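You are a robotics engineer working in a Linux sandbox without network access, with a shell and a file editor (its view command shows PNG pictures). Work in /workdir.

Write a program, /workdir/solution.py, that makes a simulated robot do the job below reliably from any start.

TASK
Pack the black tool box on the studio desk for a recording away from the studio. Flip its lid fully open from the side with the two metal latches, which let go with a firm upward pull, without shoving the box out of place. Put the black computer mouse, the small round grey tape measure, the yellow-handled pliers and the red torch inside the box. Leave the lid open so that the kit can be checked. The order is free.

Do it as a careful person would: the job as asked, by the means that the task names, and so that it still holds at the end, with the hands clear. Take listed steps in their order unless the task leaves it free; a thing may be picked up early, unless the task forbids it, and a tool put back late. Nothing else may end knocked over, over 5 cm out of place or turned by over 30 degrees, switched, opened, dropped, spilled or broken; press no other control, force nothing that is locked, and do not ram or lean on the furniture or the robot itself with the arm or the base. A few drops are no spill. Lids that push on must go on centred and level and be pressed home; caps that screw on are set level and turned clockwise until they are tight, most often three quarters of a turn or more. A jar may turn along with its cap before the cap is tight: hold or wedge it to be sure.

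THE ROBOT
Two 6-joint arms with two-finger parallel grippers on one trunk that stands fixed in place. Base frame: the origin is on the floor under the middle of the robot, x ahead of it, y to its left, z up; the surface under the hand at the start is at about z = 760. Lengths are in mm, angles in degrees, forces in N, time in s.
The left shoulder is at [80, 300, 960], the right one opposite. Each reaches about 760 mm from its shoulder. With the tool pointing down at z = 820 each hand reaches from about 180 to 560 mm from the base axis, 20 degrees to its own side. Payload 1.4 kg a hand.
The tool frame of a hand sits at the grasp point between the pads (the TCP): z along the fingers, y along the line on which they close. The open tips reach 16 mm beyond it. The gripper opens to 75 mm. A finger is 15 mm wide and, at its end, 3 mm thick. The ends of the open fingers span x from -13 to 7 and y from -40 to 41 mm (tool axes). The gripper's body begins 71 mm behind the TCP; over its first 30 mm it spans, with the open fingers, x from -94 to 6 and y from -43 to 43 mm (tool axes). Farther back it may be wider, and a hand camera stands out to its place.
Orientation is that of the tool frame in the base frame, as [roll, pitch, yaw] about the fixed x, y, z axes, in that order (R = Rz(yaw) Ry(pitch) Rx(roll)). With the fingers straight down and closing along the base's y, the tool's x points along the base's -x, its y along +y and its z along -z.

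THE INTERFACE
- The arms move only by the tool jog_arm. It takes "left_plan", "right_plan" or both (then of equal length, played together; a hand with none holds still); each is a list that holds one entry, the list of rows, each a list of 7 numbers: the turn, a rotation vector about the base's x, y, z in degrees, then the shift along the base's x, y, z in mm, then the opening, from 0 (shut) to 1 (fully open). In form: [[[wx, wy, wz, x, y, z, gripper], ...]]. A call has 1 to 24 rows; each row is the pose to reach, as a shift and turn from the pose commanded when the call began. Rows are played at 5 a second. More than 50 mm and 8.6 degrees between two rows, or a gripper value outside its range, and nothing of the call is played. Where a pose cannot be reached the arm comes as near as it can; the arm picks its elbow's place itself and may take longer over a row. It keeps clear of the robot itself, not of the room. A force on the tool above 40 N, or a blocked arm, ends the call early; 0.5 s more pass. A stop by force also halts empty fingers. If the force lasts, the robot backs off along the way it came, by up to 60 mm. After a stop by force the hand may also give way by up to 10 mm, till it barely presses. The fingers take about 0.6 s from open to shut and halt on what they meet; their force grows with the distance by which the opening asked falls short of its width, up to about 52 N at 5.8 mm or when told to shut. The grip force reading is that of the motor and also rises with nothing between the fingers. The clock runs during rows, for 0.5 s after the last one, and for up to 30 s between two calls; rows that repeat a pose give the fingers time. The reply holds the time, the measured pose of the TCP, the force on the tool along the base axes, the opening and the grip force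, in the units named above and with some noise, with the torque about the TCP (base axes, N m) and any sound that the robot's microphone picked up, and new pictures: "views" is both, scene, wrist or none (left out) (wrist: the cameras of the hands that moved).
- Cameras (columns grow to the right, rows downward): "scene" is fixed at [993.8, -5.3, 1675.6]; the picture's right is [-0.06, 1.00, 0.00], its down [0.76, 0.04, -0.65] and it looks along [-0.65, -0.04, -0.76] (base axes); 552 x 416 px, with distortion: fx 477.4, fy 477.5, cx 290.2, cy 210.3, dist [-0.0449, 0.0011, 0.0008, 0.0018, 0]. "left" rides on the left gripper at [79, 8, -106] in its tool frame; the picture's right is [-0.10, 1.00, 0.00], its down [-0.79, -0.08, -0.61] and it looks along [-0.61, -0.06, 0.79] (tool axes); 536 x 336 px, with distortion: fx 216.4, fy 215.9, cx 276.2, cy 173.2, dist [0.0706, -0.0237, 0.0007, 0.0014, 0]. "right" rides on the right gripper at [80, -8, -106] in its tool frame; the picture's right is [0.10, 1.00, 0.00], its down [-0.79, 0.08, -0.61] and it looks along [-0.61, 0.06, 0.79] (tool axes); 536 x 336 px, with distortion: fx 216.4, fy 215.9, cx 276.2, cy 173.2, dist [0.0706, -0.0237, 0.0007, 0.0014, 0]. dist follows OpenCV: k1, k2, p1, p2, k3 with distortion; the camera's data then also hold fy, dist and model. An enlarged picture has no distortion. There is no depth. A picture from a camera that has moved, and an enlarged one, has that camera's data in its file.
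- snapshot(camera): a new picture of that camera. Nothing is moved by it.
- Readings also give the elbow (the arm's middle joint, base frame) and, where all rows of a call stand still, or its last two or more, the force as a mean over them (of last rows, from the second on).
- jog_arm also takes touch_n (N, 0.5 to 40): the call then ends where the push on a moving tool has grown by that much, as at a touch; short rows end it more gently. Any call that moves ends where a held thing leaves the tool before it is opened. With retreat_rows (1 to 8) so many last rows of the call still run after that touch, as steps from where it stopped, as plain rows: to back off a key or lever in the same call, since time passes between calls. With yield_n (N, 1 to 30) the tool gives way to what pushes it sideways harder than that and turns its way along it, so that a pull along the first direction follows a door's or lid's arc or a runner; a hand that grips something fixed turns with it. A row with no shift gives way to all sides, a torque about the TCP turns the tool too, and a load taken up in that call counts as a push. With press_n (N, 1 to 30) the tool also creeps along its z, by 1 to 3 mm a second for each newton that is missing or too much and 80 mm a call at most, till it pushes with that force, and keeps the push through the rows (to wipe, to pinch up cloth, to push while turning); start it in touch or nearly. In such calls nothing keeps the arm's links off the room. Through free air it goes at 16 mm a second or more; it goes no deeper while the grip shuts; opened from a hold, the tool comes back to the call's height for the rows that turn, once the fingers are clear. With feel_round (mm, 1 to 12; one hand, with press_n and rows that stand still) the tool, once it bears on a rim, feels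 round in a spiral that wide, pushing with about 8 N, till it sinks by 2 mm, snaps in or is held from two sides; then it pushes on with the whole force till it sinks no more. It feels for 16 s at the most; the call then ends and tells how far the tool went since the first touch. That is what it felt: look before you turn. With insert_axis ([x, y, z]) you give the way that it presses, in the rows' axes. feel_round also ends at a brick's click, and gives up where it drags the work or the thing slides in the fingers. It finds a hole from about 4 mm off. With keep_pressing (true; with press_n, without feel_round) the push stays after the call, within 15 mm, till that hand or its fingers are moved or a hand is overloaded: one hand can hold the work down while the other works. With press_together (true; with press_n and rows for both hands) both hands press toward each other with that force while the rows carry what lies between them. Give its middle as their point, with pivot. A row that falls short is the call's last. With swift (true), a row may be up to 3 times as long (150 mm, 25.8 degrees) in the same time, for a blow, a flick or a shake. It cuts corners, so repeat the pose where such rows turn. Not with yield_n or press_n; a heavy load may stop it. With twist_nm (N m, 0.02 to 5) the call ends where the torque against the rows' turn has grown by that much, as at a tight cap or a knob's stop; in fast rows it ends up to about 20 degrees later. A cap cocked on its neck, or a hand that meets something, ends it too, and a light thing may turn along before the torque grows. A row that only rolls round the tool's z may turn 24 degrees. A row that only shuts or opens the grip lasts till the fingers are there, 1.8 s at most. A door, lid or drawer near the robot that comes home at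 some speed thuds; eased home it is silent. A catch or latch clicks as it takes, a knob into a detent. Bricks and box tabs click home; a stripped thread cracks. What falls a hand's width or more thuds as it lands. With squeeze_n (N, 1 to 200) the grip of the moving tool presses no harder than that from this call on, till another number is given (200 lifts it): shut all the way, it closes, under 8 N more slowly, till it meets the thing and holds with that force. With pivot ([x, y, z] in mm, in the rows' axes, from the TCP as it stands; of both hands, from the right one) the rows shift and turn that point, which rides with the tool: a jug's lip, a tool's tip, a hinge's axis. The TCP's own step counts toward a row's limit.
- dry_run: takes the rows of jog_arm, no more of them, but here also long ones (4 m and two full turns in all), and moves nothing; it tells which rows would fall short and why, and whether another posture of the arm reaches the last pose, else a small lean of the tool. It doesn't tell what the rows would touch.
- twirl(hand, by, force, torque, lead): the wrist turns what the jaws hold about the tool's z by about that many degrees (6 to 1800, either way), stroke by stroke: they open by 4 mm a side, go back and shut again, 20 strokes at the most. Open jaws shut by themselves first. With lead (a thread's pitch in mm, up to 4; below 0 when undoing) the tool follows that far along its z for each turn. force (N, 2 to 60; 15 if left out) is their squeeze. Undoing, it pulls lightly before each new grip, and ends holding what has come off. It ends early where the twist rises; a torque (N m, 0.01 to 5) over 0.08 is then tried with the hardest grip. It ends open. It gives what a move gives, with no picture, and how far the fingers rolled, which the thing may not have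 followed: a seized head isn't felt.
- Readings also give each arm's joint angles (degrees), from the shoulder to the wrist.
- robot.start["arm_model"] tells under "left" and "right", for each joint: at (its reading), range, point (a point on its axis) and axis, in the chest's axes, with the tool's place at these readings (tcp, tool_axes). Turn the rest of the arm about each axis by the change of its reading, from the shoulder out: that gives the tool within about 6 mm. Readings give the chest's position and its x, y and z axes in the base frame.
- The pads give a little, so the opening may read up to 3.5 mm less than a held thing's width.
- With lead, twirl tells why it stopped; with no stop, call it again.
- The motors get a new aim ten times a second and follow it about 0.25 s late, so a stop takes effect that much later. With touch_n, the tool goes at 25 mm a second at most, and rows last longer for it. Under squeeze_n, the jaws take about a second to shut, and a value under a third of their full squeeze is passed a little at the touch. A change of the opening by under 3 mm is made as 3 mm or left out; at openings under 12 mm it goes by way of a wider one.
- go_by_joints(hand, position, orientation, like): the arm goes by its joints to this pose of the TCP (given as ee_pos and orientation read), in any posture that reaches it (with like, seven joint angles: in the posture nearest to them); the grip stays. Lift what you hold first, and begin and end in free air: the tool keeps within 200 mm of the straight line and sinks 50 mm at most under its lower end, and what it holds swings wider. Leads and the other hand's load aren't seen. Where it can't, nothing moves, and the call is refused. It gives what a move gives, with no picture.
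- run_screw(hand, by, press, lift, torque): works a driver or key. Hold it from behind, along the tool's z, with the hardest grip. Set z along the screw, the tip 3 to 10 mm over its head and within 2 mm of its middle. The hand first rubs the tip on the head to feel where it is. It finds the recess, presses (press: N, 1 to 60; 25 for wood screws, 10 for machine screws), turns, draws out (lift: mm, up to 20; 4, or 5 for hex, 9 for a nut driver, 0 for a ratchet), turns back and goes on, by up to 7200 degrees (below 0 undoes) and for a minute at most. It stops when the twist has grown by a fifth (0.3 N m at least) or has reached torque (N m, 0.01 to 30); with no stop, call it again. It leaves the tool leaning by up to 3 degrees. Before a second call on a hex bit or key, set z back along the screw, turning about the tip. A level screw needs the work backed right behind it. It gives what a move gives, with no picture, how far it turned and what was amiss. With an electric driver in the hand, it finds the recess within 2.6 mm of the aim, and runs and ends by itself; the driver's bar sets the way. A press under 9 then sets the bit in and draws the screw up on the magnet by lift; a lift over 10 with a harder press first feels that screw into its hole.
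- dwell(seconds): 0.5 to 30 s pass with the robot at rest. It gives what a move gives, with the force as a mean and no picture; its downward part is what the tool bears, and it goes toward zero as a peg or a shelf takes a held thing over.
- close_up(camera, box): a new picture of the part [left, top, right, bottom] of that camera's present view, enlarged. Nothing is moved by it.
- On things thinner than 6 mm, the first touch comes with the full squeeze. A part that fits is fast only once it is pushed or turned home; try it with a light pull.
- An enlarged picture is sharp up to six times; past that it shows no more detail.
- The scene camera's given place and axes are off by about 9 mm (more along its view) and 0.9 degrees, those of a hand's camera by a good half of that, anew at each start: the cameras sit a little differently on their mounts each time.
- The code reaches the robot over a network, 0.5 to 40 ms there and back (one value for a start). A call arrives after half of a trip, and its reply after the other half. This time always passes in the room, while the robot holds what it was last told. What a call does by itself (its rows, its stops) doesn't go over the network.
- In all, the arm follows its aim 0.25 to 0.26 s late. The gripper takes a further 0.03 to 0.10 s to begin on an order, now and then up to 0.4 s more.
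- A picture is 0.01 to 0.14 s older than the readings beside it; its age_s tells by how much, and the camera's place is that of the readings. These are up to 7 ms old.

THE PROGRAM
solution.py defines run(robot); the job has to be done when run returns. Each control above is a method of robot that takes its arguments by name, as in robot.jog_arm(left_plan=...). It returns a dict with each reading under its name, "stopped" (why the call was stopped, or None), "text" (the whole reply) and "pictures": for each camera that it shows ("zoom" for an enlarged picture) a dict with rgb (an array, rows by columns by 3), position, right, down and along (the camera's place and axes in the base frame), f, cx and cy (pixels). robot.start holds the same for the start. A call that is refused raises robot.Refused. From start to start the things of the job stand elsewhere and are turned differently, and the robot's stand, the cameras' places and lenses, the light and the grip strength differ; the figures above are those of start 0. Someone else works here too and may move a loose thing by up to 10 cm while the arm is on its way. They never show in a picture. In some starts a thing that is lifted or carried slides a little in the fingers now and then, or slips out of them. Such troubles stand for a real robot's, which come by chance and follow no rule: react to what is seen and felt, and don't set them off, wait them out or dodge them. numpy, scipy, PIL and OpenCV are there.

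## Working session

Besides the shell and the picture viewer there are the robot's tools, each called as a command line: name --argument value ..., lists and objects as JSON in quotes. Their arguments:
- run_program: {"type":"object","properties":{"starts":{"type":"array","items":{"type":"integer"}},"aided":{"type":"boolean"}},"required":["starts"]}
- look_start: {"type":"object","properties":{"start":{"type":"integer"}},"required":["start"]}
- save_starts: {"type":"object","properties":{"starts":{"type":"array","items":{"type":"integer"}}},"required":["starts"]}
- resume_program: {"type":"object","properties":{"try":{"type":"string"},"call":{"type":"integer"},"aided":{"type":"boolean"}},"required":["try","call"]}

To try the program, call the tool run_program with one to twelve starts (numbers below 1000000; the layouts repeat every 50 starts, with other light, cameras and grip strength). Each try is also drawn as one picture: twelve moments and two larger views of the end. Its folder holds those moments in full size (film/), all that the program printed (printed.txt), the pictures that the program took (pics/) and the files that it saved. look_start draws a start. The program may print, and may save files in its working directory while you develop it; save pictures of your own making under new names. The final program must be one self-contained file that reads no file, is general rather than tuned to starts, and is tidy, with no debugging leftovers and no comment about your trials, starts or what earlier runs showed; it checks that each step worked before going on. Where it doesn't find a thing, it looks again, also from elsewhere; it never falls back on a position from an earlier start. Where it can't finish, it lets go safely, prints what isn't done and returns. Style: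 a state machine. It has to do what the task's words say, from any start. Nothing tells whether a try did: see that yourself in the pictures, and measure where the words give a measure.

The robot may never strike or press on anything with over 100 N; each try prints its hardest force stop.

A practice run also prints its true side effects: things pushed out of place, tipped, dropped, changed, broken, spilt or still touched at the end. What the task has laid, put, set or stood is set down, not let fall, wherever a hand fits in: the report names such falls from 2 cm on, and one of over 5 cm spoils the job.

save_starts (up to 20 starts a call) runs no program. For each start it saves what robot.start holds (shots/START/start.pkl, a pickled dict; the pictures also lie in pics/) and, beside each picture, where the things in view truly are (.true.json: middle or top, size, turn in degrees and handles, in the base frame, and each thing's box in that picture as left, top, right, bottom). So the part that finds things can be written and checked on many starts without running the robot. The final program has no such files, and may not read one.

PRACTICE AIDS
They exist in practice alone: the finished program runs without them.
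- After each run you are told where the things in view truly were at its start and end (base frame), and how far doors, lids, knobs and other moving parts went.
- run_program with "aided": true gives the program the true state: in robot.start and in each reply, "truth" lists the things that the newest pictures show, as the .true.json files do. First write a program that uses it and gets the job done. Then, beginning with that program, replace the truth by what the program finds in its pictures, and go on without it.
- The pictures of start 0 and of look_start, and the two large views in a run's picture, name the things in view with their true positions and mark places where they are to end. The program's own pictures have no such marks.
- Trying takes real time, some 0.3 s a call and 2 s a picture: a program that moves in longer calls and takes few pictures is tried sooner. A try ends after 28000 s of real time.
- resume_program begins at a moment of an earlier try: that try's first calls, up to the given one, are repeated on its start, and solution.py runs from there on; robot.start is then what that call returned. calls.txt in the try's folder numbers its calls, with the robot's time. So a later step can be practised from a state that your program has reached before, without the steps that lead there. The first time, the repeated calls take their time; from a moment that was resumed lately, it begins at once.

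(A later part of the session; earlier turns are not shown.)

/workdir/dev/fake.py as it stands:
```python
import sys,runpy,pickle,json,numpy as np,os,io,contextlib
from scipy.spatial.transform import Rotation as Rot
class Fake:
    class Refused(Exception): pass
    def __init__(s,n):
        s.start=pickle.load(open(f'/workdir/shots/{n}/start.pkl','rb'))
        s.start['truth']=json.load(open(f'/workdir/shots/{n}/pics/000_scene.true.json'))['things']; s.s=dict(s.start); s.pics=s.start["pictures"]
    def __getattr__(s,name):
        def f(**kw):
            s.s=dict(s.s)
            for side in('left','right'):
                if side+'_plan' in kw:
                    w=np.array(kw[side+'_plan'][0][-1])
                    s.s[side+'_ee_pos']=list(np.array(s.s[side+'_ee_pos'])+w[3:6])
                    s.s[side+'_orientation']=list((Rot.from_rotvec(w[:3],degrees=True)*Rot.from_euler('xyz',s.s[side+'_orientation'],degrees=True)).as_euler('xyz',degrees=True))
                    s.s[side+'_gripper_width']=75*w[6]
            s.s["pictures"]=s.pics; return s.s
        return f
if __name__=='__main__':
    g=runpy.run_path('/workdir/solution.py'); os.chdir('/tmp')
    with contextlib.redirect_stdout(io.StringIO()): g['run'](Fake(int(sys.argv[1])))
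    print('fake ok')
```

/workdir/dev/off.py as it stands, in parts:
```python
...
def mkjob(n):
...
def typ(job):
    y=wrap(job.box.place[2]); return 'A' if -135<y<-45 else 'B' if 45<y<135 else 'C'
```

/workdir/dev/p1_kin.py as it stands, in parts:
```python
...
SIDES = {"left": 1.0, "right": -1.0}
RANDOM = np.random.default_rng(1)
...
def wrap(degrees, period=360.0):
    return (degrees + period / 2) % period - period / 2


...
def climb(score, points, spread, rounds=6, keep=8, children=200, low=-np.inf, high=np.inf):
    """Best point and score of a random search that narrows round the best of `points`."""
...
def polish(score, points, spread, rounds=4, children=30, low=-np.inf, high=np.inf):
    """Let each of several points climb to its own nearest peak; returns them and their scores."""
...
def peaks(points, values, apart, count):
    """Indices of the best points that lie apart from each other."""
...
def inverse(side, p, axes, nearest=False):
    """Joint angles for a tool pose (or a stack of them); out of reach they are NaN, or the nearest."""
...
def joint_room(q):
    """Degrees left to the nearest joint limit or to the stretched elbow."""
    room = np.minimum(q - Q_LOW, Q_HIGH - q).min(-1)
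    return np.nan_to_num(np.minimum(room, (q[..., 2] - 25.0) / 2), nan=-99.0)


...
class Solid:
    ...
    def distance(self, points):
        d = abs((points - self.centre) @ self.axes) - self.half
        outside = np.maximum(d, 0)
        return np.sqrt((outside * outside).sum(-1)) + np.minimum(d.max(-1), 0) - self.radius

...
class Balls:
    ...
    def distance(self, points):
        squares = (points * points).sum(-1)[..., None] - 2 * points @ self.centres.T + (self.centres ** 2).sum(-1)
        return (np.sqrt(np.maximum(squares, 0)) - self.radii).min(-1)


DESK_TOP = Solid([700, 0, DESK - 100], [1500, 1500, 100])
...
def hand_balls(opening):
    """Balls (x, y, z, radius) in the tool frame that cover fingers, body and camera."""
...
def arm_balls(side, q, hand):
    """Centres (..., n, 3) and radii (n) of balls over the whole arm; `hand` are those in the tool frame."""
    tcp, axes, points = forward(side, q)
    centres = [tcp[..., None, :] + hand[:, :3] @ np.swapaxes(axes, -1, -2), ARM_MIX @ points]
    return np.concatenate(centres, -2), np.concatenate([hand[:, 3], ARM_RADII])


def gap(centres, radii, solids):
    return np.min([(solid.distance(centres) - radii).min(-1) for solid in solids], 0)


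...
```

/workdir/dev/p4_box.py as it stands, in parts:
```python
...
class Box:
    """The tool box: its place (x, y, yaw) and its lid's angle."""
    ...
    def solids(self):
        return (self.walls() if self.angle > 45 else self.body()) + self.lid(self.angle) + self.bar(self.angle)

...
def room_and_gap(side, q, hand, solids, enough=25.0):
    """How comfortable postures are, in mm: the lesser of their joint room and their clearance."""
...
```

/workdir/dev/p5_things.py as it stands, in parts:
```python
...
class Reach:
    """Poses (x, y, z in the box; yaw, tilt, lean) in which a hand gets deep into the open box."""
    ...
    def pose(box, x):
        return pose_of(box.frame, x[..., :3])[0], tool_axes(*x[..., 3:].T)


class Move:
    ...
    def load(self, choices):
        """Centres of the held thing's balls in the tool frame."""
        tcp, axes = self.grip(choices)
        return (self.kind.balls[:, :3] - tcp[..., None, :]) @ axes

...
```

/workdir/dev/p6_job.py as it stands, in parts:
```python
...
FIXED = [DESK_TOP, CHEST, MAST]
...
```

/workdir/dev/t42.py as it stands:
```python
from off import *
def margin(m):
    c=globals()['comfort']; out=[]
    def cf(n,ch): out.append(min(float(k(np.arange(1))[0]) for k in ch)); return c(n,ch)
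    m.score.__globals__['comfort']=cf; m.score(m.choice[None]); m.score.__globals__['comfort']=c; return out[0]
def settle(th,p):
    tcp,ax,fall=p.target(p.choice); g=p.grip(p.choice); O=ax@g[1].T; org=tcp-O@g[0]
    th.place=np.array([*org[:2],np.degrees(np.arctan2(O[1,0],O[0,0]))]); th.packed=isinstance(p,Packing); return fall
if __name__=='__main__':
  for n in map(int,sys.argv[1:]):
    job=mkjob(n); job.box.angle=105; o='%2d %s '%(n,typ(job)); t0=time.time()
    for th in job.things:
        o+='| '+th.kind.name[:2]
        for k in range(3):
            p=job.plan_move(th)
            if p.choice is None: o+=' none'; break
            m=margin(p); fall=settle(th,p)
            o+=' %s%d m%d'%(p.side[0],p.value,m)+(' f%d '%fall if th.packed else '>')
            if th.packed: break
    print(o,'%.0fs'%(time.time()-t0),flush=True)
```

View /workdir/runs/060_start20/film.png

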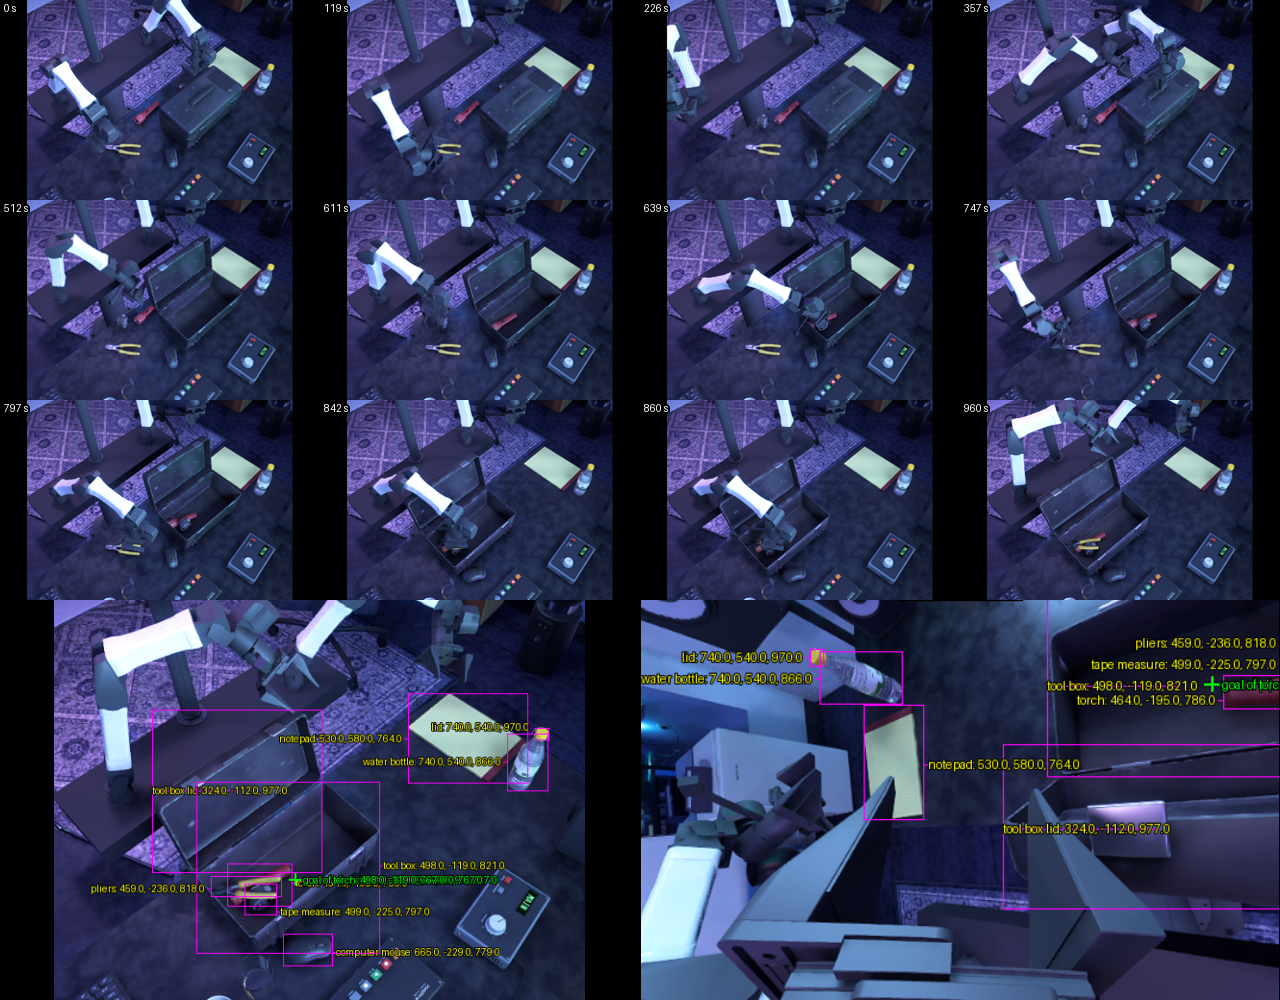

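```bash
cd /workdir/dev; sed -n 110,125p ../runs/060_start20/printed.txt | cut -c1-200; cat > t93.py <<'EOF'
import pickle,sys,numpy as np
np.set_printoptions(precision=0,suppress=True,linewidth=240)
st,log=pickle.load(open('../runs/%s/log.pkl'%sys.argv[1],'rb')); base=pickle.load(open('../runs/%s/ckpt.pkl'%sys.argv[1],'rb'))[0][0]
s=sys.argv[2]; names=sys.argv[4].split(',')
a,b=map(int,sys.argv[3].split('-'))
for c in range(a,b+1):
    n,kw,r=log[c-1-base]
    T={t['name']:t for t in r.get('truth',[])}
    tr=[(k[:6],np.array(T[k]['centre']),T[k].get('tilt')) for k in names if k in T]
    if n!='jog_arm': print(c,n,*tr); continue
    p=kw.get(s+'_plan')
    print(c,r['t'],len(p[0]) if p else '-',np.round(p[0][-1],0) if p else '',*[np.array(r.get(s+k)) for k in ('_ee_pos','_orientation','_force','_gripper_width')],*tr,'STOP'*bool(r['stopped']))
EOF
python3 t93.py 060_start20 right 377-395 'pliers,tool box,tape measure,torch'; ls ../runs/060_start20/film ../runs/060_start20/pics | tail -60 | tr '\n' ' '; cat t45.py; cat off.py
```

```text
  spot 2 False mouse [-2.1 -2.8  2.8] 0.53 true z [ 0. 38.] tilt 0 [ -8.2 -12.7   3.6]
== 360 choose t 777
mouse Packing left None -inf fall False
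== 361 choose t 777
pliers Packing right [   0.3   -7.4   -1.6   -6.    64.7 -163.5   17.6   10.5   25.2   35.3   38.8] -45.73 fall 43.92
== 362 pick t 777
  hover [-2.3  0.5  2.2] 0.68 rival [-0. -0. -0.] 0.68 true z [-2. 17.] tilt 1 [-15.7  -4.4  -1.9]
  hover [ 0.3 -0.8 -0.8] 0.62 rival [0.2 0.1 0.3] 0.62 true z [-2. 17.] tilt 1 [-16.   -3.5  -1.1]
  down [-2.2  2.2  2.3] dz -2.63 64.11
  grip 51.8 [-2.3  3.2  2.9]
  up 51.8 true z [61. 81.] tilt 1 
== 377 put t 808
  over 51.8 true z [117. 241.] tilt 54 
  held up [ 6.1  7.  55.5] true z [ 66. 203.] tilt 62 
put: the pliers met something
== 391 recover t 824
377 dwell ('pliers', array([ 458., -231.,  831.]), 1) ('tool b', array([599., 166., 822.]), 0) ('tape m', array([594.,  56., 797.]), 1) ('torch', array([562.,  75., 786.]), 0)
378 813.3 19 [ 55. -14. -29.  96. 227.  96.   0.] [567.  -8. 945.] [136.  23. 180.] [0. 0. 0.] 51.8 ('pliers', array([556.,   6., 939.]), 54) ('tool b', array([599., 166., 822.]), 0) ('tape m', array([594.,  56., 797.]), 1) ('torch', array([562.,  75., 786.]), 0) 
379 snapshot ('pliers', array([556.,   6., 939.]), 54) ('tool b', array([599., 166., 822.]), 0) ('tape m', array([594.,  56., 797.]), 1) ('torch', array([562.,  75., 786.]), 0)
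380 814.0 1 [-0. -0. -0.  0. -0.  0.  0.] [567.  -8. 945.] [136.  23. 180.] [ 0.  0. -1.] 51.8 ('pliers', array([555.,   6., 939.]), 54) ('tool b', array([599., 166., 822.]), 0) ('tape m', array([594.,  56., 797.]), 1) ('torch', array([562.,  75., 786.]), 0) 
381 816.1 8 [ -0.   0.   0.   0.   0. -60.   0.] [575.  -4. 899.] [135.  26. 179.] [-2. -1.  1.] 51.5 ('pliers', array([564.,  10., 895.]), 56) ('tool b', array([599., 166., 821.]), 0) ('tape m', array([594.,  56., 797.]), 1) ('torch', array([562.,  75., 786.]), 0) 
382 816.9 1 [ -1.   2.   0.  -5.  -6. -11.   0.] [575.  -6. 899.] [134.  26. 179.] [3. 1. 5.] 51.5 ('pliers', array([564.,  10., 895.]), 56) ('tool b', array([599., 166., 821.]), 0) ('tape m', array([594.,  56., 797.]), 1) ('torch', array([562.,  75., 786.]), 0) 
383 817.6 1 [ -1.   2.   0.  -6.  -2. -10.   0.] [575.  -6. 899.] [134.  26. 180.] [-2. -1.  3.] 51.5 ('pliers', array([563.,  10., 895.]), 57) ('tool b', array([599., 166., 821.]), 0) ('tape m', array([594.,  56., 797.]), 1) ('torch', array([562.,  75., 786.]), 0) 
384 818.3 1 [ -1.   2.  -0.  -7.  -0. -10.   0.] [574.  -4. 898.] [134.  26. 180.] [ 2. -0.  5.] 51.5 ('pliers', array([563.,  10., 895.]), 57) ('tool b', array([599., 166., 821.]), 0) ('tape m', array([594.,  56., 797.]), 1) ('torch', array([562.,  75., 786.]), 0) 
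385 819.9 5 [  0.  -0.  -0.  -1.  -0. -49.   0.] [576.  -2. 896.] [129.  28. 179.] [-1. -4. 18.] 51.5 ('pliers', array([564.,  13., 896.]), 62) ('tool b', array([599., 166., 821.]), 0) ('tape m', array([594.,  56., 797.]), 1) ('torch', array([562.,  75., 786.]), 0) 
386 820.6 1 [ -5.   3.  -1. -14.  -8. -45.   0.] [576.  -2. 894.] [129.  28. 179.] [-10.  -9.  23.] 51.5 ('pliers', array([564.,  13., 896.]), 62) ('tool b', array([599., 166., 821.]), 0) ('tape m', array([594.,  56., 797.]), 1) ('torch', array([562.,  75., 786.]), 0) 
387 821.3 1 [-2.  1.  0. -7. -2. -8.  0.] [576.  -1. 893.] [130.  28. 179.] [ -9. -10.  23.] 51.5 ('pliers', array([564.,  13., 895.]), 62) ('tool b', array([599., 166., 821.]), 0) ('tape m', array([594.,  56., 797.]), 1) ('torch', array([562.,  75., 786.]), 0) 
388 822.0 1 [-1.  1.  1. -8.  1. -5.  0.] [575.  -1. 892.] [130.  28. 179.] [ -6. -10.  25.] 51.5 ('pliers', array([564.,  13., 895.]), 62) ('tool b', array([599., 166., 821.]), 0) ('tape m', array([594.,  56., 797.]), 1) ('torch', array([562.,  75., 786.]), 0) 
389 822.7 1 [-0.  1.  1. -5.  1. -2.  0.] [574.  -1. 891.] [131.  29. 180.] [ -7. -10.  26.] 51.5 ('pliers', array([564.,  13., 895.]), 62) ('tool b', array([599., 166., 821.]), 0) ('tape m', array([594.,  56., 797.]), 1) ('torch', array([562.,  75., 786.]), 0) 
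390 snapshot ('pliers', array([564.,  13., 895.]), 62) ('tool b', array([599., 166., 821.]), 0) ('tape m', array([594.,  56., 797.]), 1) ('torch', array([562.,  75., 786.]), 0)
391 824.5 6 [ 1. -2.  0. 13.  5. 64.  0.] [574.   1. 892.] [ 138.   30. -178.] [ 1. -1. 10.] 51.5 ('pliers', array([565.,  15., 889.]), 57) ('tool b', array([599., 166., 821.]), 0) ('tape m', array([594.,  56., 797.]), 1) ('torch', array([562.,  75., 786.]), 0) 
392 825.7 3 [ 0. -0. -0.  0.  0.  0.  0.] [574.   0. 891.] [ 138.   30. -178.] [-3. -3. 10.] 51.5 ('pliers', array([565.,  15., 889.]), 57) ('tool b', array([599., 166., 821.]), 0) ('tape m', array([594.,  56., 797.]), 1) ('torch', array([562.,  75., 786.]), 0) 
393 831.7 24 [ -41.    8.   15.  -61. -162.  -24.    0.] [540. -61. 902.] [ 166.   27. -159.] [2. 2. 2.] 51.1 ('pliers', array([535., -44., 886.]), 61) ('tool b', array([584., 121., 821.]), 0) ('tape m', array([584.,  10., 797.]), 1) ('torch', array([551.,  28., 786.]), 0) STOP
394 832.8 3 [ 0. -1.  0.  3. -1.  2.  0.] [540. -61. 902.] [ 167.   27. -158.] [1. 0. 2.] 51.1 ('pliers', array([535., -44., 885.]), 61) ('tool b', array([584., 121., 821.]), 0) ('tape m', array([584.,  10., 797.]), 1) ('torch', array([551.,  28., 786.]), 0) 
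395 835.1 9 [ -31.   25.   14.  -73. -173.  -56.    0.] [ 488. -213.  849.] [-179.   -2. -142.] [-1.  4.  2.] 51.1 ('pliers', array([ 480., -206.,  827.]), 31) ('tool b', array([521., -77., 821.]), 0) ('tape m', array([ 520., -188.,  797.]), 1) ('torch', array([ 486., -157.,  788.]), 3) 
380_right.json 380_right.png 382_right.json 382_right.png 383_scene.json 383_scene.png 388_right.json 388_right.png 390_right.json 390_right.png 391_scene.json 391_scene.png 397_right.json 397_right.png 398_scene.json 398_scene.png 401_right.json 401_right.png 402_scene.json 402_scene.png 408_scene.json 408_scene.png 411_scene.json 411_scene.png 422_scene.json 422_scene.png 428_scene.json 428_scene.png 437_scene.json 437_scene.png 441_scene.json 441_scene.png 449_scene.json 449_scene.png 453_scene.json 453_scene.png 458_left.json 458_left.png 461_right.json 461_right.png 463_left.json 463_left.png 465_right.json 465_right.png 469_left.json 469_left.png 473_right.json 473_right.png 476_left.json 476_left.png 478_right.json 478_right.png 480_left.json 480_left.png 482_right.json 482_right.png 485_left.json 485_left.png 488_right.json 488_right.png # offline: whole choose logic with the truth, routes included
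from off import *
from t42 import margin
import off
off.VERBOSE=0
def sim(n):
    job=mkjob(n); o='%2d %s '%(n,typ(job)); t0=time.time()
    for t in job.things: t.seen=True
    for _ in range(60):
        st=job.choose()
        if st=='find': job.thing.seen=True; continue
        if st=='choose': continue
        if st=='finish': break
        if st=='unlatch':
            l,b=job.plan_unlatch(); l2,p=job.plan_lid(); o+='[%s %d %d lid%d] '%(type(b).__name__[0],l.value,b.value,l2.value); job.box.angle=105; continue
        th,p=job.thing,job.move; m=margin(p); arm=job.arms[p.side]; r=''
        try:
            job.park(arm.other); arm.opening=OPEN; job.go(arm,inverse(arm.side,*backed(*p.hold(),p.choice[4]),nearest=True))
            arm.opening=th.kind.width; arm.play([arm.goal]); arm.load=np.c_[p.load(p.choice),th.kind.balls[:,3]]; th.held=True
            job.go(arm,inverse(arm.side,*backed(*p.target(p.choice)[:2],*p.WAY_OUT[-1]),nearest=True))
        except Failed as e: r='NOPATH'
        arm.load=np.zeros((0,4)); th.held=False; arm.opening=OPEN
        tcp,ax,fall=p.target(p.choice); g=p.grip(p.choice); O=ax@g[1].T; org=tcp-O@g[0]
        th.place=np.array([*org[:2],np.degrees(np.arctan2(O[1,0],O[0,0]))]); th.packed=isinstance(p,Packing); th.waits=True
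        o+='%s%s:%s%d m%d%s%s '%(th.kind.name[:2],"'"*th.tries,p.side[0],p.value,m,(' f%d s%d'%(fall,np.degrees(np.arccos(min(O[2,2],1)))) if th.packed else '>'),r)+'| '
        try: job.park(arm)
        except Failed: o+='NOPARK '; arm.play([own(arm.side,PARK)])
    print(o,''.join('MISSING '+t.kind.name for t in job.things if not t.packed),'%.0fs'%(time.time()-t0),flush=True)
if __name__=='__main__':
    for n in map(int,sys.argv[1:]): sim(n)
# offline planning with the truth:  from off import *;  job=mkjob(layout)
import sys,os,json,pickle,time
for f in ('p1_kin.py','p2_eye.py','p2b_cal.py','p2c_find.py','p3_arm.py','p4_box.py','p5_things.py','p6_job.py','tail_log.py'): exec(open('/workdir/dev/'+f).read())
sys.path.insert(0,'/workdir/dev')
from fake import Fake
def allT(s):
    A={}
    for c in ['left','right','scene']:
        for t in json.load(open(f'/workdir/shots/{s%50}/pics/000_{c}.true.json'))['things']: A[t['name']]=t
    return A
TN={'mouse':('computer mouse',90),'tape measure':('tape measure',0),'torch':('torch',0),'pliers':('pliers',0)}
def mkjob(n):
    T=allT(n); R=Logged(Fake(n)); R.aided=False; job=Job(R); job.box=Box([*T['tool box']['centre'][:2],T['tool box']['yaw']])
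    job.home=job.box.place.copy()
    for t in job.things: a,b=TN[t.kind.name]; t.place=np.array([*T[a]['centre'][:2],T[a]['yaw']+b],float)
    c=np.array([*T['tumbler']['centre'][:2],DESK])
    job.bystanders=[Solid(c,(0,0,68),radius=45),Solid(c+[30,-120,0],(0,0,68),radius=45),Solid(c+[100,900,0],(0,0,193),radius=36)]
    job.brink=Solid(apply(about(2,-3),(-500,0,0))+(c[0]-316,0,DESK),(500,2000,500),about(2,-3))
    for s,a in job.arms.items(): a.play([own(s,PARK)])
    return job
def typ(job):
    y=wrap(job.box.place[2]); return 'A' if -135<y<-45 else 'B' if 45<y<135 else 'C'
```

```bash
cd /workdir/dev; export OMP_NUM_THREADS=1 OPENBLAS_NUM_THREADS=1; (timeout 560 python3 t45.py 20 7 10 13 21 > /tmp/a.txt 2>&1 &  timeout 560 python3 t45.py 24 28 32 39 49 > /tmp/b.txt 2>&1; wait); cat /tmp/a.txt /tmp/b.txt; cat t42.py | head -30
```

```text
20 B ta:l10 m16> | [K 17 8 lid14] ta:r2 m12 f33 s38 | to'':r-20 m2 f31 s19 | pl''':r-37 m-2 f33 s42 |  MISSING mouse 153s
 7 B [K 17 8 lid14] ta:r-1 m9 f30 s9 | to':r-13 m4 f33 s36 | mo':r15 m18> | mo':l-11 m5 f33 s61 | pl''':r-30 m2 f38 s10 |   149s
10 B [K 16 8 lid13] ta':l-14 m4 f33 s10 | to'':l-27 m3 f40 s42 | mo''':r15 m17> | mo''':l-27 m1 f34 s62 | pl'''':l-50 m-2 f38 s12 |   211s
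24 B [K 17 8 lid14] mo:r-5 m8 f33 s59 | pl':r-19 m3 f38 s28 | to':r-12 m4 f33 s35 | ta':l8 m15> | ta':r-1 m11 f33 s7 |   148s
28 B [K 15 8 lid10] ta:l15 m18> | ta:r5 m10 f22 s42 | to':r-15 m3 f35 s35 | mo'':r-30 m0 f34 s28 | pl'''':r-43 m-3 f32 s34 |   145s
32 B [K 17 8 lid15] to:r-6 m8 f29 s26 | mo:r2 m8 f21 s35 | ta:l11 m16> | ta:r6 m12 f25 s17 | pl'':r19 m18> | pl'':l-13 m5 f32 s24 |   169s
from off import *
def margin(m):
    c=globals()['comfort']; out=[]
    def cf(n,ch): out.append(min(float(k(np.arange(1))[0]) for k in ch)); return c(n,ch)
    m.score.__globals__['comfort']=cf; m.score(m.choice[None]); m.score.__globals__['comfort']=c; return out[0]
def settle(th,p):
    tcp,ax,fall=p.target(p.choice); g=p.grip(p.choice); O=ax@g[1].T; org=tcp-O@g[0]
    th.place=np.array([*org[:2],np.degrees(np.arctan2(O[1,0],O[0,0]))]); th.packed=isinstance(p,Packing); return fall
if __name__=='__main__':
  for n in map(int,sys.argv[1:]):
    job=mkjob(n); job.box.angle=105; o='%2d %s '%(n,typ(job)); t0=time.time()
    for th in job.things:
        o+='| '+th.kind.name[:2]
        for k in range(3):
            p=job.plan_move(th)
            if p.choice is None: o+=' none'; break
            m=margin(p); fall=settle(th,p)
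            o+=' %s%d m%d'%(p.side[0],p.value,m)+(' f%d '%fall if th.packed else '>')
            if th.packed: break
    print(o,'%.0fs'%(time.time()-t0),flush=True)
```

```bash
cd /workdir/dev; cat > t94.py <<'EOF'
from off import *
for n in range(50):
    job=mkjob(n); print(n,typ(job),'box',job.box.place,*['%s %s'%(t.kind.name[:2],np.round(np.append(t.place[:2],wrap(t.place[2]))).astype(int)) for t in job.things])
EOF
python3 t94.py
```

```text
0 A box [535.  66. -74.] pl [ 448 -245    3] to [ 264 -170  -65] mo [ 584 -266   89] ta [300 187 109]
1 A box [560.  10. -90.] pl [ 407 -267   20] to [342 -70 150] mo [ 595 -352 -133] ta [307 227 -88]
2 A box [507. 162. -91.] pl [ 356 -344 -103] to [ 273 -120  125] mo [ 485 -286  152] ta [346 154 102]
3 B box [498. 205.  92.] pl [ 376 -199   67] to [285  21  63] mo [ 556 -205  170] ta [ 310  192 -117]
4 A box [446.  45. -93.] pl [ 421 -385  -14] to [ 260 -228   77] mo [ 438 -287   -9] ta [261  66 -42]
5 B box [487. 219.  88.] pl [ 282 -255  -64] to [274 -14 115] mo [ 579 -248  -38] ta [286 130 -61]
6 A box [485. 133. -91.] pl [ 284 -346  -44] to [294  13  49] mo [ 505 -239 -148] ta [287 217 144]
7 B box [574.  -3.  89.] pl [ 399 -444  -61] to [ 325    7 -124] mo [ 576 -388   36] ta [ 341  234 -109]
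8 A box [526.  21. -92.] pl [ 298 -352  124] to [ 341 -127  -74] mo [ 485 -330   22] ta [336 158 164]
9 A box [571. 130. -85.] pl [ 382 -295   96] to [301 -91 -38] mo [ 500 -226   71] ta [376 196 -94]
10 B box [643.  82.  99.] pl [ 342 -336  -80] to [408  29 -87] mo [ 558 -233  -66] ta [379 162  20]
11 A box [ 450.   67. -101.] pl [ 237 -345   29] to [ 385 -195  179] mo [ 401 -332   53] ta [256 208 -54]
12 A box [521.  64. -78.] pl [ 296 -244   -6] to [ 242 -141   19] mo [ 457 -335 -121] ta [ 242   65 -143]
13 B box [596.  89.  84.] pl [ 448 -325  170] to [ 352 -190  -74] mo [ 627 -266  -72] ta [316 160  97]
14 A box [582.  35. -92.] pl [ 484 -302   80] to [ 339 -149 -113] mo [ 635 -372  -59] ta [ 349  113 -108]
15 B box [550. 112.  82.] pl [ 336 -309   32] to [276 -26 100] mo [ 526 -243  134] ta [339 140 -33]
16 A box [522.  53. -93.] pl [ 321 -333  122] to [ 298 -154 -164] mo [ 575 -288  -22] ta [283  50  47]
17 A box [596. 125. -85.] pl [ 371 -319 -153] to [334  49 -34] mo [ 498 -177   -6] ta [ 419  252 -157]
18 A box [511.  96. -81.] pl [ 341 -224  148] to [318  -5 106] mo [ 561 -298    9] ta [334 165  83]
19 B box [532.  90.  79.] pl [ 318 -342 -142] to [ 266 -181   49] mo [ 493 -207  -22] ta [294 130 146]
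20 B box [598. 170.  88.] pl [ 454 -237 -141] to [396 -13 -87] mo [ 658 -110  -33] ta [ 435  231 -111]
21 B box [630.  37.  88.] pl [ 269 -377  119] to [291 -67  24] mo [ 509 -301  -29] ta [296  39 -74]
22 C box [ 560.  -16. -179.] pl [ 396 -360   45] to [ 306 -151   82] mo [ 543 -310   62] ta [375 254  89]
23 B box [555. 164.  87.] pl [ 416 -280   29] to [332  35 131] mo [ 645 -273 -118] ta [356 277  52]
24 B box [599. 129.  90.] pl [ 327 -303  124] to [ 331 -132  -16] mo [ 496 -308   63] ta [369 179 -61]
25 A box [519.  65. -95.] pl [ 216 -258   88] to [ 273 -244  -90] mo [ 463 -347  -75] ta [ 215   -1 -151]
26 A box [488. 196. -81.] pl [ 322 -258  -41] to [214 -26 -73] mo [ 488 -227 -131] ta [ 246  149 -116]
27 A box [ 553.  143. -103.] pl [ 294 -191    1] to [317  77 134] mo [ 595 -170 -112] ta [331 243 162]
28 B box [648.  78.  80.] pl [ 337 -227  -84] to [358 -26 144] mo [ 609 -297   49] ta [381 262 -21]
29 A box [564.  72. -92.] pl [ 304 -311   70] to [297 -41 102] mo [ 510 -220   58] ta [277 236  28]
30 C box [532.  49.   3.] pl [ 342 -322  -77] to [260  15  76] mo [ 488 -275   97] ta [ 336  212 -163]
31 A box [537. 126. -90.] pl [ 360 -218   16] to [365 -34 -82] mo [ 574 -259  -21] ta [307 246 127]
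32 B box [559.  54.  89.] pl [ 272 -299  155] to [321   3  32] mo [ 463 -303 -155] ta [342 257 -29]
33 B box [501. 179.  97.] pl [ 300 -241  161] to [288  29 -87] mo [ 574 -139  154] ta [282 283 -22]
34 B box [546. 180.  94.] pl [ 477 -147    2] to [313 -81 106] mo [ 499 -287  122] ta [355 128 -44]
35 A box [630.  76. -87.] pl [ 286 -306  147] to [290  42  50] mo [ 553 -197 -172] ta [447 184  38]
36 A box [575.  55. -90.] pl [ 381 -399  -83] to [335 -86 162] mo [ 506 -283  179] ta [265  79  82]
37 B box [540. 105. 115.] pl [ 351 -281   21] to [281   1 -87] mo [ 549 -267  -53] ta [295 137 -91]
38 B box [547. 138.  89.] pl [ 366 -267  -29] to [343  46 134] mo [ 546 -276   69] ta [382 187 111]
39 B box [630.  84.  87.] pl [ 297 -259  142] to [266 -14 -99] mo [ 532 -290  123] ta [359 272 -84]
40 A box [510.  60. -90.] pl [ 389 -395   54] to [323 -24  70] mo [ 570 -240   89] ta [335 205 -14]
41 B box [558. 133. 120.] pl [ 354 -269 -124] to [284 -30 -69] mo [ 596 -339   95] ta [283 256 105]
42 B box [560. 172.  82.] pl [ 410 -324 -174] to [ 324  -47 -107] mo [ 614 -150 -101] ta [309 221 -71]
43 A box [460. 110. -90.] pl [ 287 -318  -41] to [258  11 -88] mo [ 487 -183   28] ta [303 278  23]
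44 C box [480.  91.  -3.] pl [ 280 -401   61] to [ 244 -170   37] mo [ 445 -259 -142] ta [224  30  10]
45 A box [510.  60. -90.] pl [ 341 -299  -54] to [337 -53 -92] mo [ 462 -270   96] ta [366 248  75]
46 B box [530. 210. 103.] pl [ 297 -142   -7] to [357 -52  -1] mo [ 474 -207 -152] ta [332 231  45]
47 A box [510.  60. -90.] pl [ 349 -349   18] to [343 -29 -74] mo [ 484 -203  -22] ta [305 169 -85]
48 B box [556. 101.  65.] pl [ 441 -319  -84] to [ 284 -173 -116] mo [ 558 -265  119] ta [ 275   40 -124]
49 B box [569.  96.  97.] pl [ 310 -361 -107] to [292 -29 -81] mo [ 457 -254  -75] ta [297 174  91]
```

```bash
cd /workdir; ls runs/060_start20 runs/053_start7; for r in 037_start16 049_start34 050_start4 051_start7 051_start10 052_start7 053_start7 054_start4 055_start4; do echo == $r; grep -h 'Packing\|  set \|  left\|held up' runs/$r/printed.txt | cut -c1-170 | tail -14; done
```

```text
runs/053_start7:
calls.txt
ckpt.pkl
film
film.png
log.pkl
pics
printed.txt
solution.py

runs/060_start20:
calls.txt
ckpt.pkl
film
film.png
log.pkl
pics
printed.txt
solution.py
== 037_start16
pliers Packing right [  1.  -18.4   0.   -0.7  90.   34.  -29.1  19.9 -82.1 -18.4   0.1] 22.77 fall 0.02
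  set 49.3 [1.  0.7 6.9] true z [ 4. 28.] tilt 3 
  left true z [ 2. 21.] tilt 1 [ 11.2 -14.   -2. ]
torch Packing right [  0.9   2.1  12.8  -1.1  90.  -33.   32.4  27.8 -76.4  -0.2  29.9] 22.48 fall 3.64
  set 28.4 [-0.8  0.2  6.3] true z [ 4. 61.] tilt 13 
  left true z [ 4. 48.] tilt 0 [-1.1 -9.7 -0.8]
mouse Packing right [ -1.   44.8   1.5  -1.8  87.4  -1.3 -23.6  22.2  91.7  45.5   3.3] 13.19 fall 15.04
  set 63.1 [1.5 2.2 5.5] true z [18. 58.] tilt 1 
  left true z [16. 59.] tilt 2 [  1.  -14.4   6.2]
tape measure Packing left [ -0.    6.5   0.4  -0.1  90.  117.   27.8   2.3 -69.9  34.8   9.4] 24.26 fall -0.1
  set 31.9 [ 5.9 -0.9 20.9] true z [  1. 100.] tilt 32 
  left true z [ 4. 71.] tilt 1 [ -7.7 -17.3  18.9]
== 049_start34
== 050_start4
mouse Packing right [ -0.7  28.8  -0.3  -2.3  89.3 -78.4  -2.8   4.4  65.2  28.8  -0.2] 23.73 fall 0.04
pliers Packing right [ -1.   17.3   0.4  -1.3  90.  -31.6 -14.5   2.5  67.3  17.3   0.5] 23.99 fall 0.04
  set 48.5 [ 1.1 -0.6  9.4] true z [ 2. 28.] tilt 3 
  left true z [ 2. 21.] tilt 1 [4.2 5.7 0.5]
torch Packing right [ -0.   16.4  10.   -2.7  90.    1.8  50.   21.3  85.4  16.7 -15.8] 23.08 fall 0.34
  set 29.2 [-0.1 -0.4  4.2] true z [-3. 57.] tilt 25 
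  left true z [-7. 57.] tilt 36 [-17.3   9.1   0.4]
mouse Packing right [ -0.7   1.2   1.1  -4.3  90.   46.6 -20.9  26.7 -64.4  -8.9   7.7] 18.8 fall 10.95
  set 59.6 [-0.3 -1.8  4.9] true z [ 2. 69.] tilt 15 
  left true z [-10.  78.] tilt 36 [-8.5  3.7 -6.1]
tape measure Packing right [  0.3   0.2  11.9   4.   81.2 -99.3 -49.4  21.8 -43.    0.   14. ] -12.08 fall 0.41
tape measure Packing right [  0.6   0.2  11.9   4.   79.5 -80.9 -44.2  35.9 -23.9   0.1  16.9] -12.53 fall 0.81
  set 31.9 [-0.7  5.7 13. ] true z [ 7. 80.] tilt 17 
  left true z [ 4. 71.] tilt 1 [-9.2 14.4  2.6]
== 051_start7
mouse Packing right [  -0.     7.9   -2.     2.    88.1 -113.4   12.4   57.1   87.1   43.3   -1.7] -9.06 fall 33.15
tape measure Packing right [   0.8   28.8   -5.4   -1.2   89.2 -118.6   16.1   56.8   88.8   40.9   -1.7] -0.56 fall 16.6
  set 31.7 [-1.8 -0.8  0.5] true z [ 16. 103.] tilt 19 
  left true z [ 4. 71.] tilt 1 [ 9.6  1.2 -0. ]
pliers Packing right [  -0.5   19.9    3.    -0.7   81.4 -106.   -47.6   48.2   80.9   48.    -8.1] -15.9 fall 35.33
torch Packing left [ -0.3   7.6  22.8   6.1  84.1 107.1  41.7  40.  -75.6  40.1 -13.3] -8.13 fall 34.19
  set 28.1 [0.8 4.  7.9] true z [ -6. 131.] tilt 43 
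  left true z [-7. 57.] tilt 36 [12.2 13.9  0.6]
  set 55.2 [0.1 0.1 2.5] true z [-1. 40.] tilt 3 
  left true z [ 0. 38.] tilt 0 [ -1.5 -13.2   1.3]
mouse Packing left [  0.6 -30.7   5.3  -9.8  83.6 130.4  -2.   68.9 -83.3  33.8   4. ] -5.18 fall 33.68
mouse Packing left [  0.6 -21.    5.7  -9.2  77.6 122.2 -13.6  58.6 -83.4  38.9   5.7] -3.7 fall 32.46
  set 61.4 [-0.7 -0.2  3.9] true z [ -1. 118.] tilt 62 
  left true z [ 4. 42.] tilt 0 [27.9 -9.3  1.8]
== 051_start10
  set 28.9 [ 3.5 -3.5  3.7] true z [ 0. 45.] tilt 1 
  left true z [ 0. 44.] tilt 0 [ 8.3 -9.  -1.8]
  set 62.1 [-0.  -0.3  2.4] true z [-1. 39.] tilt 1 
  left true z [ 0. 38.] tilt 0 [16.9  0.5  5.4]
mouse Packing left [  0.6 -26.8  -5.5 -10.   72.4 117.3   8.   40.1 -75.   51.6   6.5] -35.01 fall 37.59
  set 62.9 [2.2 0.4 4. ] true z [  0. 127.] tilt 78 
  left true z [-3. 49.] tilt 14 [ -2.4 -34.8 -23.4]
tape measure Packing left [  0.5  45.7  -0.5   0.9  35.9 122.4  32.   35.1 -75.3  48.3   4.1] -24.44 fall 34.15
  set 31.7 [ 0.7 -1.2  1.7] true z [ 35. 107.] tilt 5 
  left true z [ 4. 71.] tilt 1 [   8.5    8.1 -173.5]
pliers Packing right [  -0.2   12.7   -3.6    2.5   72.5 -169.3   12.2   27.    18.4   41.4   31.3] -47.15 fall 39.04
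torch Packing left [ -1.   21.6  27.8  13.9  87.7 101.1 -32.5  39.6 -67.7  56.2   6.6] -26.33 fall 37.25
  set 28.9 [3.6 9.9 7.6] true z [ -1. 141.] tilt 39 
  left true z [-7. 57.] tilt 36 [25.2 -6.8  6.7]
== 052_start7
  set 15.1 [ 1.  -1.7  1.9] true z [-2. 19.] tilt 2 
  left true z [-2. 17.] tilt 1 [-14.7 -29.5  26.9]
pliers Packing left [ -0.2  36.8  -1.8  -2.5  81.  111.3 -48.2   8.5 -94.8  39.2  16.9] -13.72 fall 34.47
pliers Packing left [  -0.6   34.     0.4   -5.6   71.5  116.7  -38.4   26.7 -107.7   30.2   24.7] -13.02 fall 33.27
== 053_start7
pliers Packing right [  -0.6   23.4   -1.8    1.5   87.3 -103.3  -54.3   26.    84.2   48.4   -9.7] -20.49 fall 34.04
pliers Packing left [ -0.7  26.6  -1.8  -7.9  70.9 109.7  16.1  20.6 -89.   42.1   2.3] -16.58 fall 35.39
  set 50.9 [-0.1  0.2  2.4] true z [16. 83.] tilt 17 
  left true z [ 5. 82.] tilt 27 [-1.7  4.7  1.6]
== 054_start4
== 055_start4
```

```bash
cd /workdir/dev; export OMP_NUM_THREADS=1 OPENBLAS_NUM_THREADS=1; cat p2c_find.py | sed -n 1,161p | grep -n -A14 'def handle_shape\|def mouse_shape\|def torch_shape\|def tape_shape' | cut -c1-200; cat > t95.py <<'EOF'
from off import *
def hm(side,tcp,axes,opening,solids):
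    hand=hand_balls(opening); tips=tcp[:,None]+hand[:12,:3]@np.swapaxes(axes,1,2); g=gap(tips,hand[:12,3],[s for s in solids if s is not DESK_TOP])
    return np.minimum(room_and_gap(side,inverse(side,tcp,axes),hand[12:],solids),np.minimum(g+5,3*g+1))
def binding(side,tcp,axes,opening,solids):
    q=inverse(side,tcp,axes); hand=hand_balls(opening); c,r=arm_balls(side,q,hand); d=np.array([s.distance(c)-r for s in solids]); out=[]
    for b in np.argsort(d.min(0))[:5]: out.append('b%d/s%d:%.0f'%(b,d[:,b].argmin(),d[:,b].min()))
    return ' '.join(out)+' q%s room %.1f'%(np.round(q).astype(int),joint_room(q))
for n in map(int,sys.argv[1:]):
    job=mkjob(n); box=Box(job.box.place,105); solids=FIXED+job.bystanders+box.solids()
    for side in SIDES:
        P=RANDOM.uniform(Reach.LOW,Reach.HIGH,(150000,6)); P=P[joint_room(inverse(side,*Reach.pose(box,P)))>-1][:8000]
        if not len(P): print(n,side,'none'); continue
        for m in (3,10):
            def score(x):
                g=hm(side,*Reach.pose(box,x),55,solids); return -x[:,2]-6*np.maximum(m-g,0)
            p=P[peaks(P,score(P),30,80)]; p,v=polish(score,p,(20,12,14,10,9,9),8,24,Reach.LOW,Reach.HIGH); x,v=climb(score,p,(6,6,6,4,4,4),8,4,200,Reach.LOW,Reach.HIGH)
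            print(n,side[0],m,np.round(x).astype(int),binding(side,*Reach.pose(box,x),55,solids),flush=True)
EOF
(python3 t95.py 20 7 10 13 21 > /tmp/a.txt & python3 t95.py 24 28 32 39 49 > /tmp/b.txt; wait); cat /tmp/a.txt /tmp/b.txt
```

```text
20:def mouse_shape():
21-    core = np.vstack([arc((29, 0, 10), 11, (0, 1), 0, 90), [(5, 10, 17)], arc((-24.3, 0, 16), 13.8, (0, 1), 90, 180)])
22-    outline = edge(core, lambda p: p * [1, 1, 0] - np.clip(p, [-24.3, 0, 0], [29, 0, 0]), 16, 0, step=8)
23-    wheel = edge([(17.5, 0, 32.5), (17.5, 3.7, 32.5), (36, 3.7, 29.5), (36, 0, 29.5)], UP, limit=0.3, step=5)
24-    return mirrored(np.vstack([outline, wheel]), 1)
25-
26-
27:def tape_shape():
28-    hub = np.array([0, 0, 33.5])
29-    rim = edge(arc(hub + [0, 16, 0], 25, (0, 2), -50, 230), lambda p: unit((p - hub) * [1, 0, 1]) + [0, 1, 0], 4.5, 0.5, step=14)
30-    face = edge(arc(hub + [0, 17.5, 0], 28, (0, 2)), (0, 1, 0), limit=0.25, step=14)
31-    ends = [edge([hub - [0, 12, 0], hub + [0, 12, 0]], (s, 0, 0), 34.3, 0.3, step=8) for s in (-1, 1)]
32-    return np.vstack([mirrored(np.vstack([rim, face]), 1)] + ends)
33-
34-
35:def torch_shape():
36-    return mirrored(np.vstack([edge([(-78, 0, 15), (18, 0, 18.5)], (0, 1, 0), 16, 0, step=16),
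37-                               edge([(45, 0, 22), (80, 0, 22)], (0, 1, 0), 22.5, 0, step=12),
38-                               edge([(-76, 0, 15), (-76, 12, 15)], (-1, 0, 0), 8, 0, step=6),
39-                               edge([(74, 0, 22), (74, 18, 22)], (1, 0, 0), 10, 0, step=9)]), 1)
40-
41-
42:def handle_shape(side):
43-    sides = [edge([(-80, 20.5 * side, 8), (-35, 20.7 * side, 8), (12, 15.4 * side, 8)], (0, s, 0), 7.9, 0, step=16) for s in (-1, 1)]
44-    ends = [edge([(x, y * side - 4, 8), (x, y * side + 4, 8)], (x, 0, 0), 2, 0, step=4) for x, y in ((-83.6, 20.5), (16.4, 14.9))]
45-    return np.vstack(sides + ends)
46-
47-
48-def round_shape(rings, walls):
49-    """An upright round thing from its rings (height, radius) and straight walls (from, to, radius)."""
50-    return np.vstack([edge(arc((0, 0, z), r, (0, 1)), UP, limit=-2, step=14) for z, r in rings]
51-                     + [edge([(0, 0, a), (0, 0, b)], (s, 0, 0), r, -1, step=14) for a, b, r in walls for s in (-1, 1)])
52-
53-
54-# The box's x runs along its hinge, its y from the latches to the hinge.
55-BODY_EDGES = fourfold(edge([(0, 98.5, 0), (120, 98.5, 0)], (0, 1, 0), step=30),
56-                      edge([(193.5, 0, 0), (193.5, 80, 0)], (1, 0, 0), step=27),
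20 l 3 [140  42  79 -87  12   6] b12/s8:3 b43/s10:3 b44/s10:3 b14/s8:5 b18/s8:6 q[  0  51  62  60 -12  87] room 18.6
20 l 10 [107  34  91  81  16  -7] b43/s10:10 b44/s10:10 b13/s8:11 b15/s8:14 b19/s10:17 q[ -3  51  59  61  15 -83] room 17.2
20 r 3 [-141   -3   30   88   27  -18] b31/s7:3 b26/s7:3 b44/s10:3 b25/s7:3 b24/s7:3 q[ 31  76  30  44  13 -58] room 2.6
20 r 10 [-121   11   54   84   37  -11] b32/s7:10 b24/s7:10 b25/s7:11 b44/s10:11 b45/s10:12 q[ 31  72  34  42  23 -50] room 4.3
7 l 3 [113  42  45 -91  50  -1] b24/s9:2 b31/s9:2 b30/s9:2 b25/s9:2 b26/s9:2 q[-11  56  69  45 -49  75] room 22.0
7 l 10 [126  27  75 -93  41   0] b43/s10:10 b24/s9:10 b42/s10:10 b25/s9:11 b18/s9:11 q[-11  58  55  59 -41  78] room 15.0
7 r 3 [-123  -20   40   88   40   -4] b24/s7:3 b41/s10:3 b25/s7:3 b26/s7:4 b42/s10:4 q[ 11  66  47  53  38 -74] room 11.0
7 r 10 [-125    9   68   87   39   -2] b26/s7:10 b25/s7:10 b42/s10:10 b24/s7:10 b43/s10:10 q[ 12  56  59  51  37 -72] room 17.2
10 l 3 [111  27  47 -81  51  -3] b26/s9:2 b25/s9:2 b31/s9:2 b24/s9:3 b30/s9:3 q[ -1  69  43  58 -50  74] room 9.0
10 l 10 [103   8  83 -79  56   2] b43/s10:10 b26/s9:10 b42/s10:10 b25/s9:10 b24/s9:11 q[ -1  64  48  49 -54  70] room 11.3
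10 r 3 [-170   59   10   48   49   46] b0/s0:-22 b2/s0:-18 b4/s0:-17 b8/s0:-11 b6/s0:-8 q[ 7 87 26 39 59 -4] room 0.5
10 r 10 [-129    8  103   80   60  -10] b45/s10:10 b26/s7:10 b12/s7:11 b18/s7:11 b44/s10:12 q[ 14  71  34  34  49 -53] room 4.6
13 l 3 [170  29   0 -34  44 -33] b1/s0:-28 b3/s0:-24 b5/s0:-21 b9/s0:-12 b7/s0:-11 q[  9  64  69  25 -49  18] room 22.0
13 l 10 [142  35  99  82  14  -8] b44/s10:10 b43/s10:10 b13/s8:12 b17/s9:14 b15/s8:16 q[ -7  55  51  66  14 -89] room 13.2
13 r 3 [-68 -44  12 -86 -14  24] b2/s0:-16 b0/s0:-14 b6/s0:-8 b4/s0:-4 b10/s0:2 q[ 24  81  28  43   6 108] room 1.6
13 r 10 [-134  -32   42   88   25  -16] b26/s7:10 b32/s7:10 b43/s10:11 b25/s7:12 b24/s7:14 q[ 24  72  35  49  16 -64] room 4.8
21 l 3 [ 170   75    5 -118   28   50] b0/s0:-29 b2/s0:-26 b4/s0:-22 b6/s0:-17 b8/s0:-15 q[  1  48 109  -9 -48 118] room 0.4
21 l 10 [127  19 102 -82  58   6] b43/s10:10 b18/s9:10 b19/s9:10 b44/s10:10 b24/s9:12 q[ -2  60  52  46 -56  72] room 13.4
21 r 3 [-122  -33   45   88   41  -19] b31/s7:3 b43/s10:3 b24/s7:3 b25/s7:3 b26/s7:3 q[ 14  74  34  41  34 -71] room 4.3
21 r 10 [-107  -42   67   86   50  -19] b32/s7:9 b31/s7:9 b25/s7:9 b43/s10:9 b26/s7:10 q[ 14  74  32  37  42 -67] room 3.7
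24 l 3 [170  19   0  32   4 -44] b1/s0:-33 b3/s0:-33 b5/s0:-25 b7/s0:-24 b9/s0:-15 q[ 13  63  71  25 -39 -28] room 22.9
24 l 10 [147  34  89 -85  17   7] b43/s10:10 b44/s10:10 b12/s8:11 b14/s8:13 b18/s10:17 q[ -2  51  61  59 -16  83] room 18.1
24 r 3 [-123   30   36   79   36    1] b24/s7:4 b31/s7:4 b44/s10:4 b32/s7:8 b43/s10:8 q[ 26  75  29  53  29 -47] room 2.1
24 r 10 [-117    5   58   87   41  -10] b44/s10:10 b32/s7:10 b24/s7:10 b25/s7:10 b26/s7:11 q[ 25  71  36  44  31 -57] room 5.4
28 l 3 [167  71   0  11  40 -41] b1/s0:-31 b3/s0:-27 b5/s0:-24 b9/s0:-16 b7/s0:-16 q[  5  54  98 -23 -26 -33] room 36.7
28 l 10 [159  71   0   8  38 -42] b1/s0:-32 b3/s0:-28 b5/s0:-25 b7/s0:-17 b9/s0:-17 q[  5  55  95 -18 -30 -31] room 35.0
28 r 3 [-57 -29  27  38  54  19] b44/s10:3 b48/s7:4 b22/s6:4 b34/s0:4 b0/s0:5 q[21 83 29 17 25  5] room 1.8
28 r 10 [-127    1   47   79   33  -13] b25/s7:10 b32/s7:10 b24/s7:10 b26/s7:10 b44/s10:10 q[ 22  73  32  46  21 -56] room 3.4
32 l 3 [159  38  50 -91  17  -1] b43/s10:3 b42/s10:3 b24/s9:3 b25/s9:3 b26/s9:4 q[-10  52  68  59 -17  81] room 21.4
32 l 10 [146  29  66 -87  22  -1] b19/s9:10 b42/s10:10 b43/s10:10 b18/s8:15 b26/s9:16 q[ -9  52  64  60 -22  76] room 19.6
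32 r 3 [-143  -21   23   89   25   -5] b41/s10:3 b31/s7:3 b42/s10:4 b26/s7:4 b25/s7:5 q[ 20  70  41  56  21 -68] room 7.8
32 r 10 [-128  -39   44   89   32   -8] b32/s7:10 b24/s7:10 b25/s7:10 b42/s10:10 b26/s7:10 q[ 19  69  39  53  27 -67] room 6.9
39 l 3 [170  66   0   5  46 -38] b1/s0:-30 b3/s0:-25 b5/s0:-23 b9/s0:-15 b7/s0:-14 q[  5  49 111 -33 -25 -29] room 43.0
39 l 10 [160  75   0  26  34 -43] b1/s0:-32 b3/s0:-29 b5/s0:-25 b7/s0:-18 b9/s0:-17 q[  3  47 115 -33 -17 -45] room 44.9
39 r 3 [-128   17   36   87   37   -7] b31/s7:3 b24/s7:4 b25/s7:4 b26/s7:4 b44/s10:4 q[ 20  77  27  54  30 -62] room 1.0
39 r 10 [-113    9   62   84   44   -8] b44/s10:10 b32/s7:10 b24/s7:10 b25/s7:10 b26/s7:11 q[ 20  72  34  45  36 -58] room 4.5
49 l 3 [138 -10  26 -87  28   5] b41/s10:3 b24/s9:3 b42/s10:3 b31/s9:3 b25/s9:5 q[ -3  56  66  50 -27  83] room 20.7
49 l 10 [139  34  50 -82  24  -1] b42/s10:10 b26/s9:10 b43/s10:11 b18/s8:11 b25/s9:11 q[ -5  48  75  52 -24  75] room 24.9
49 r 3 [-116   14   47   97   47   -3] b24/s7:3 b25/s7:3 b26/s7:3 b43/s10:3 b31/s7:4 q[ 20  74  33  58  44 -71] room 3.8
49 r 10 [-104  -37   76   93   54  -14] b26/s7:10 b43/s10:10 b25/s7:10 b32/s7:10 b24/s7:12 q[ 19  73  32  42  48 -66] room 3.4
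```

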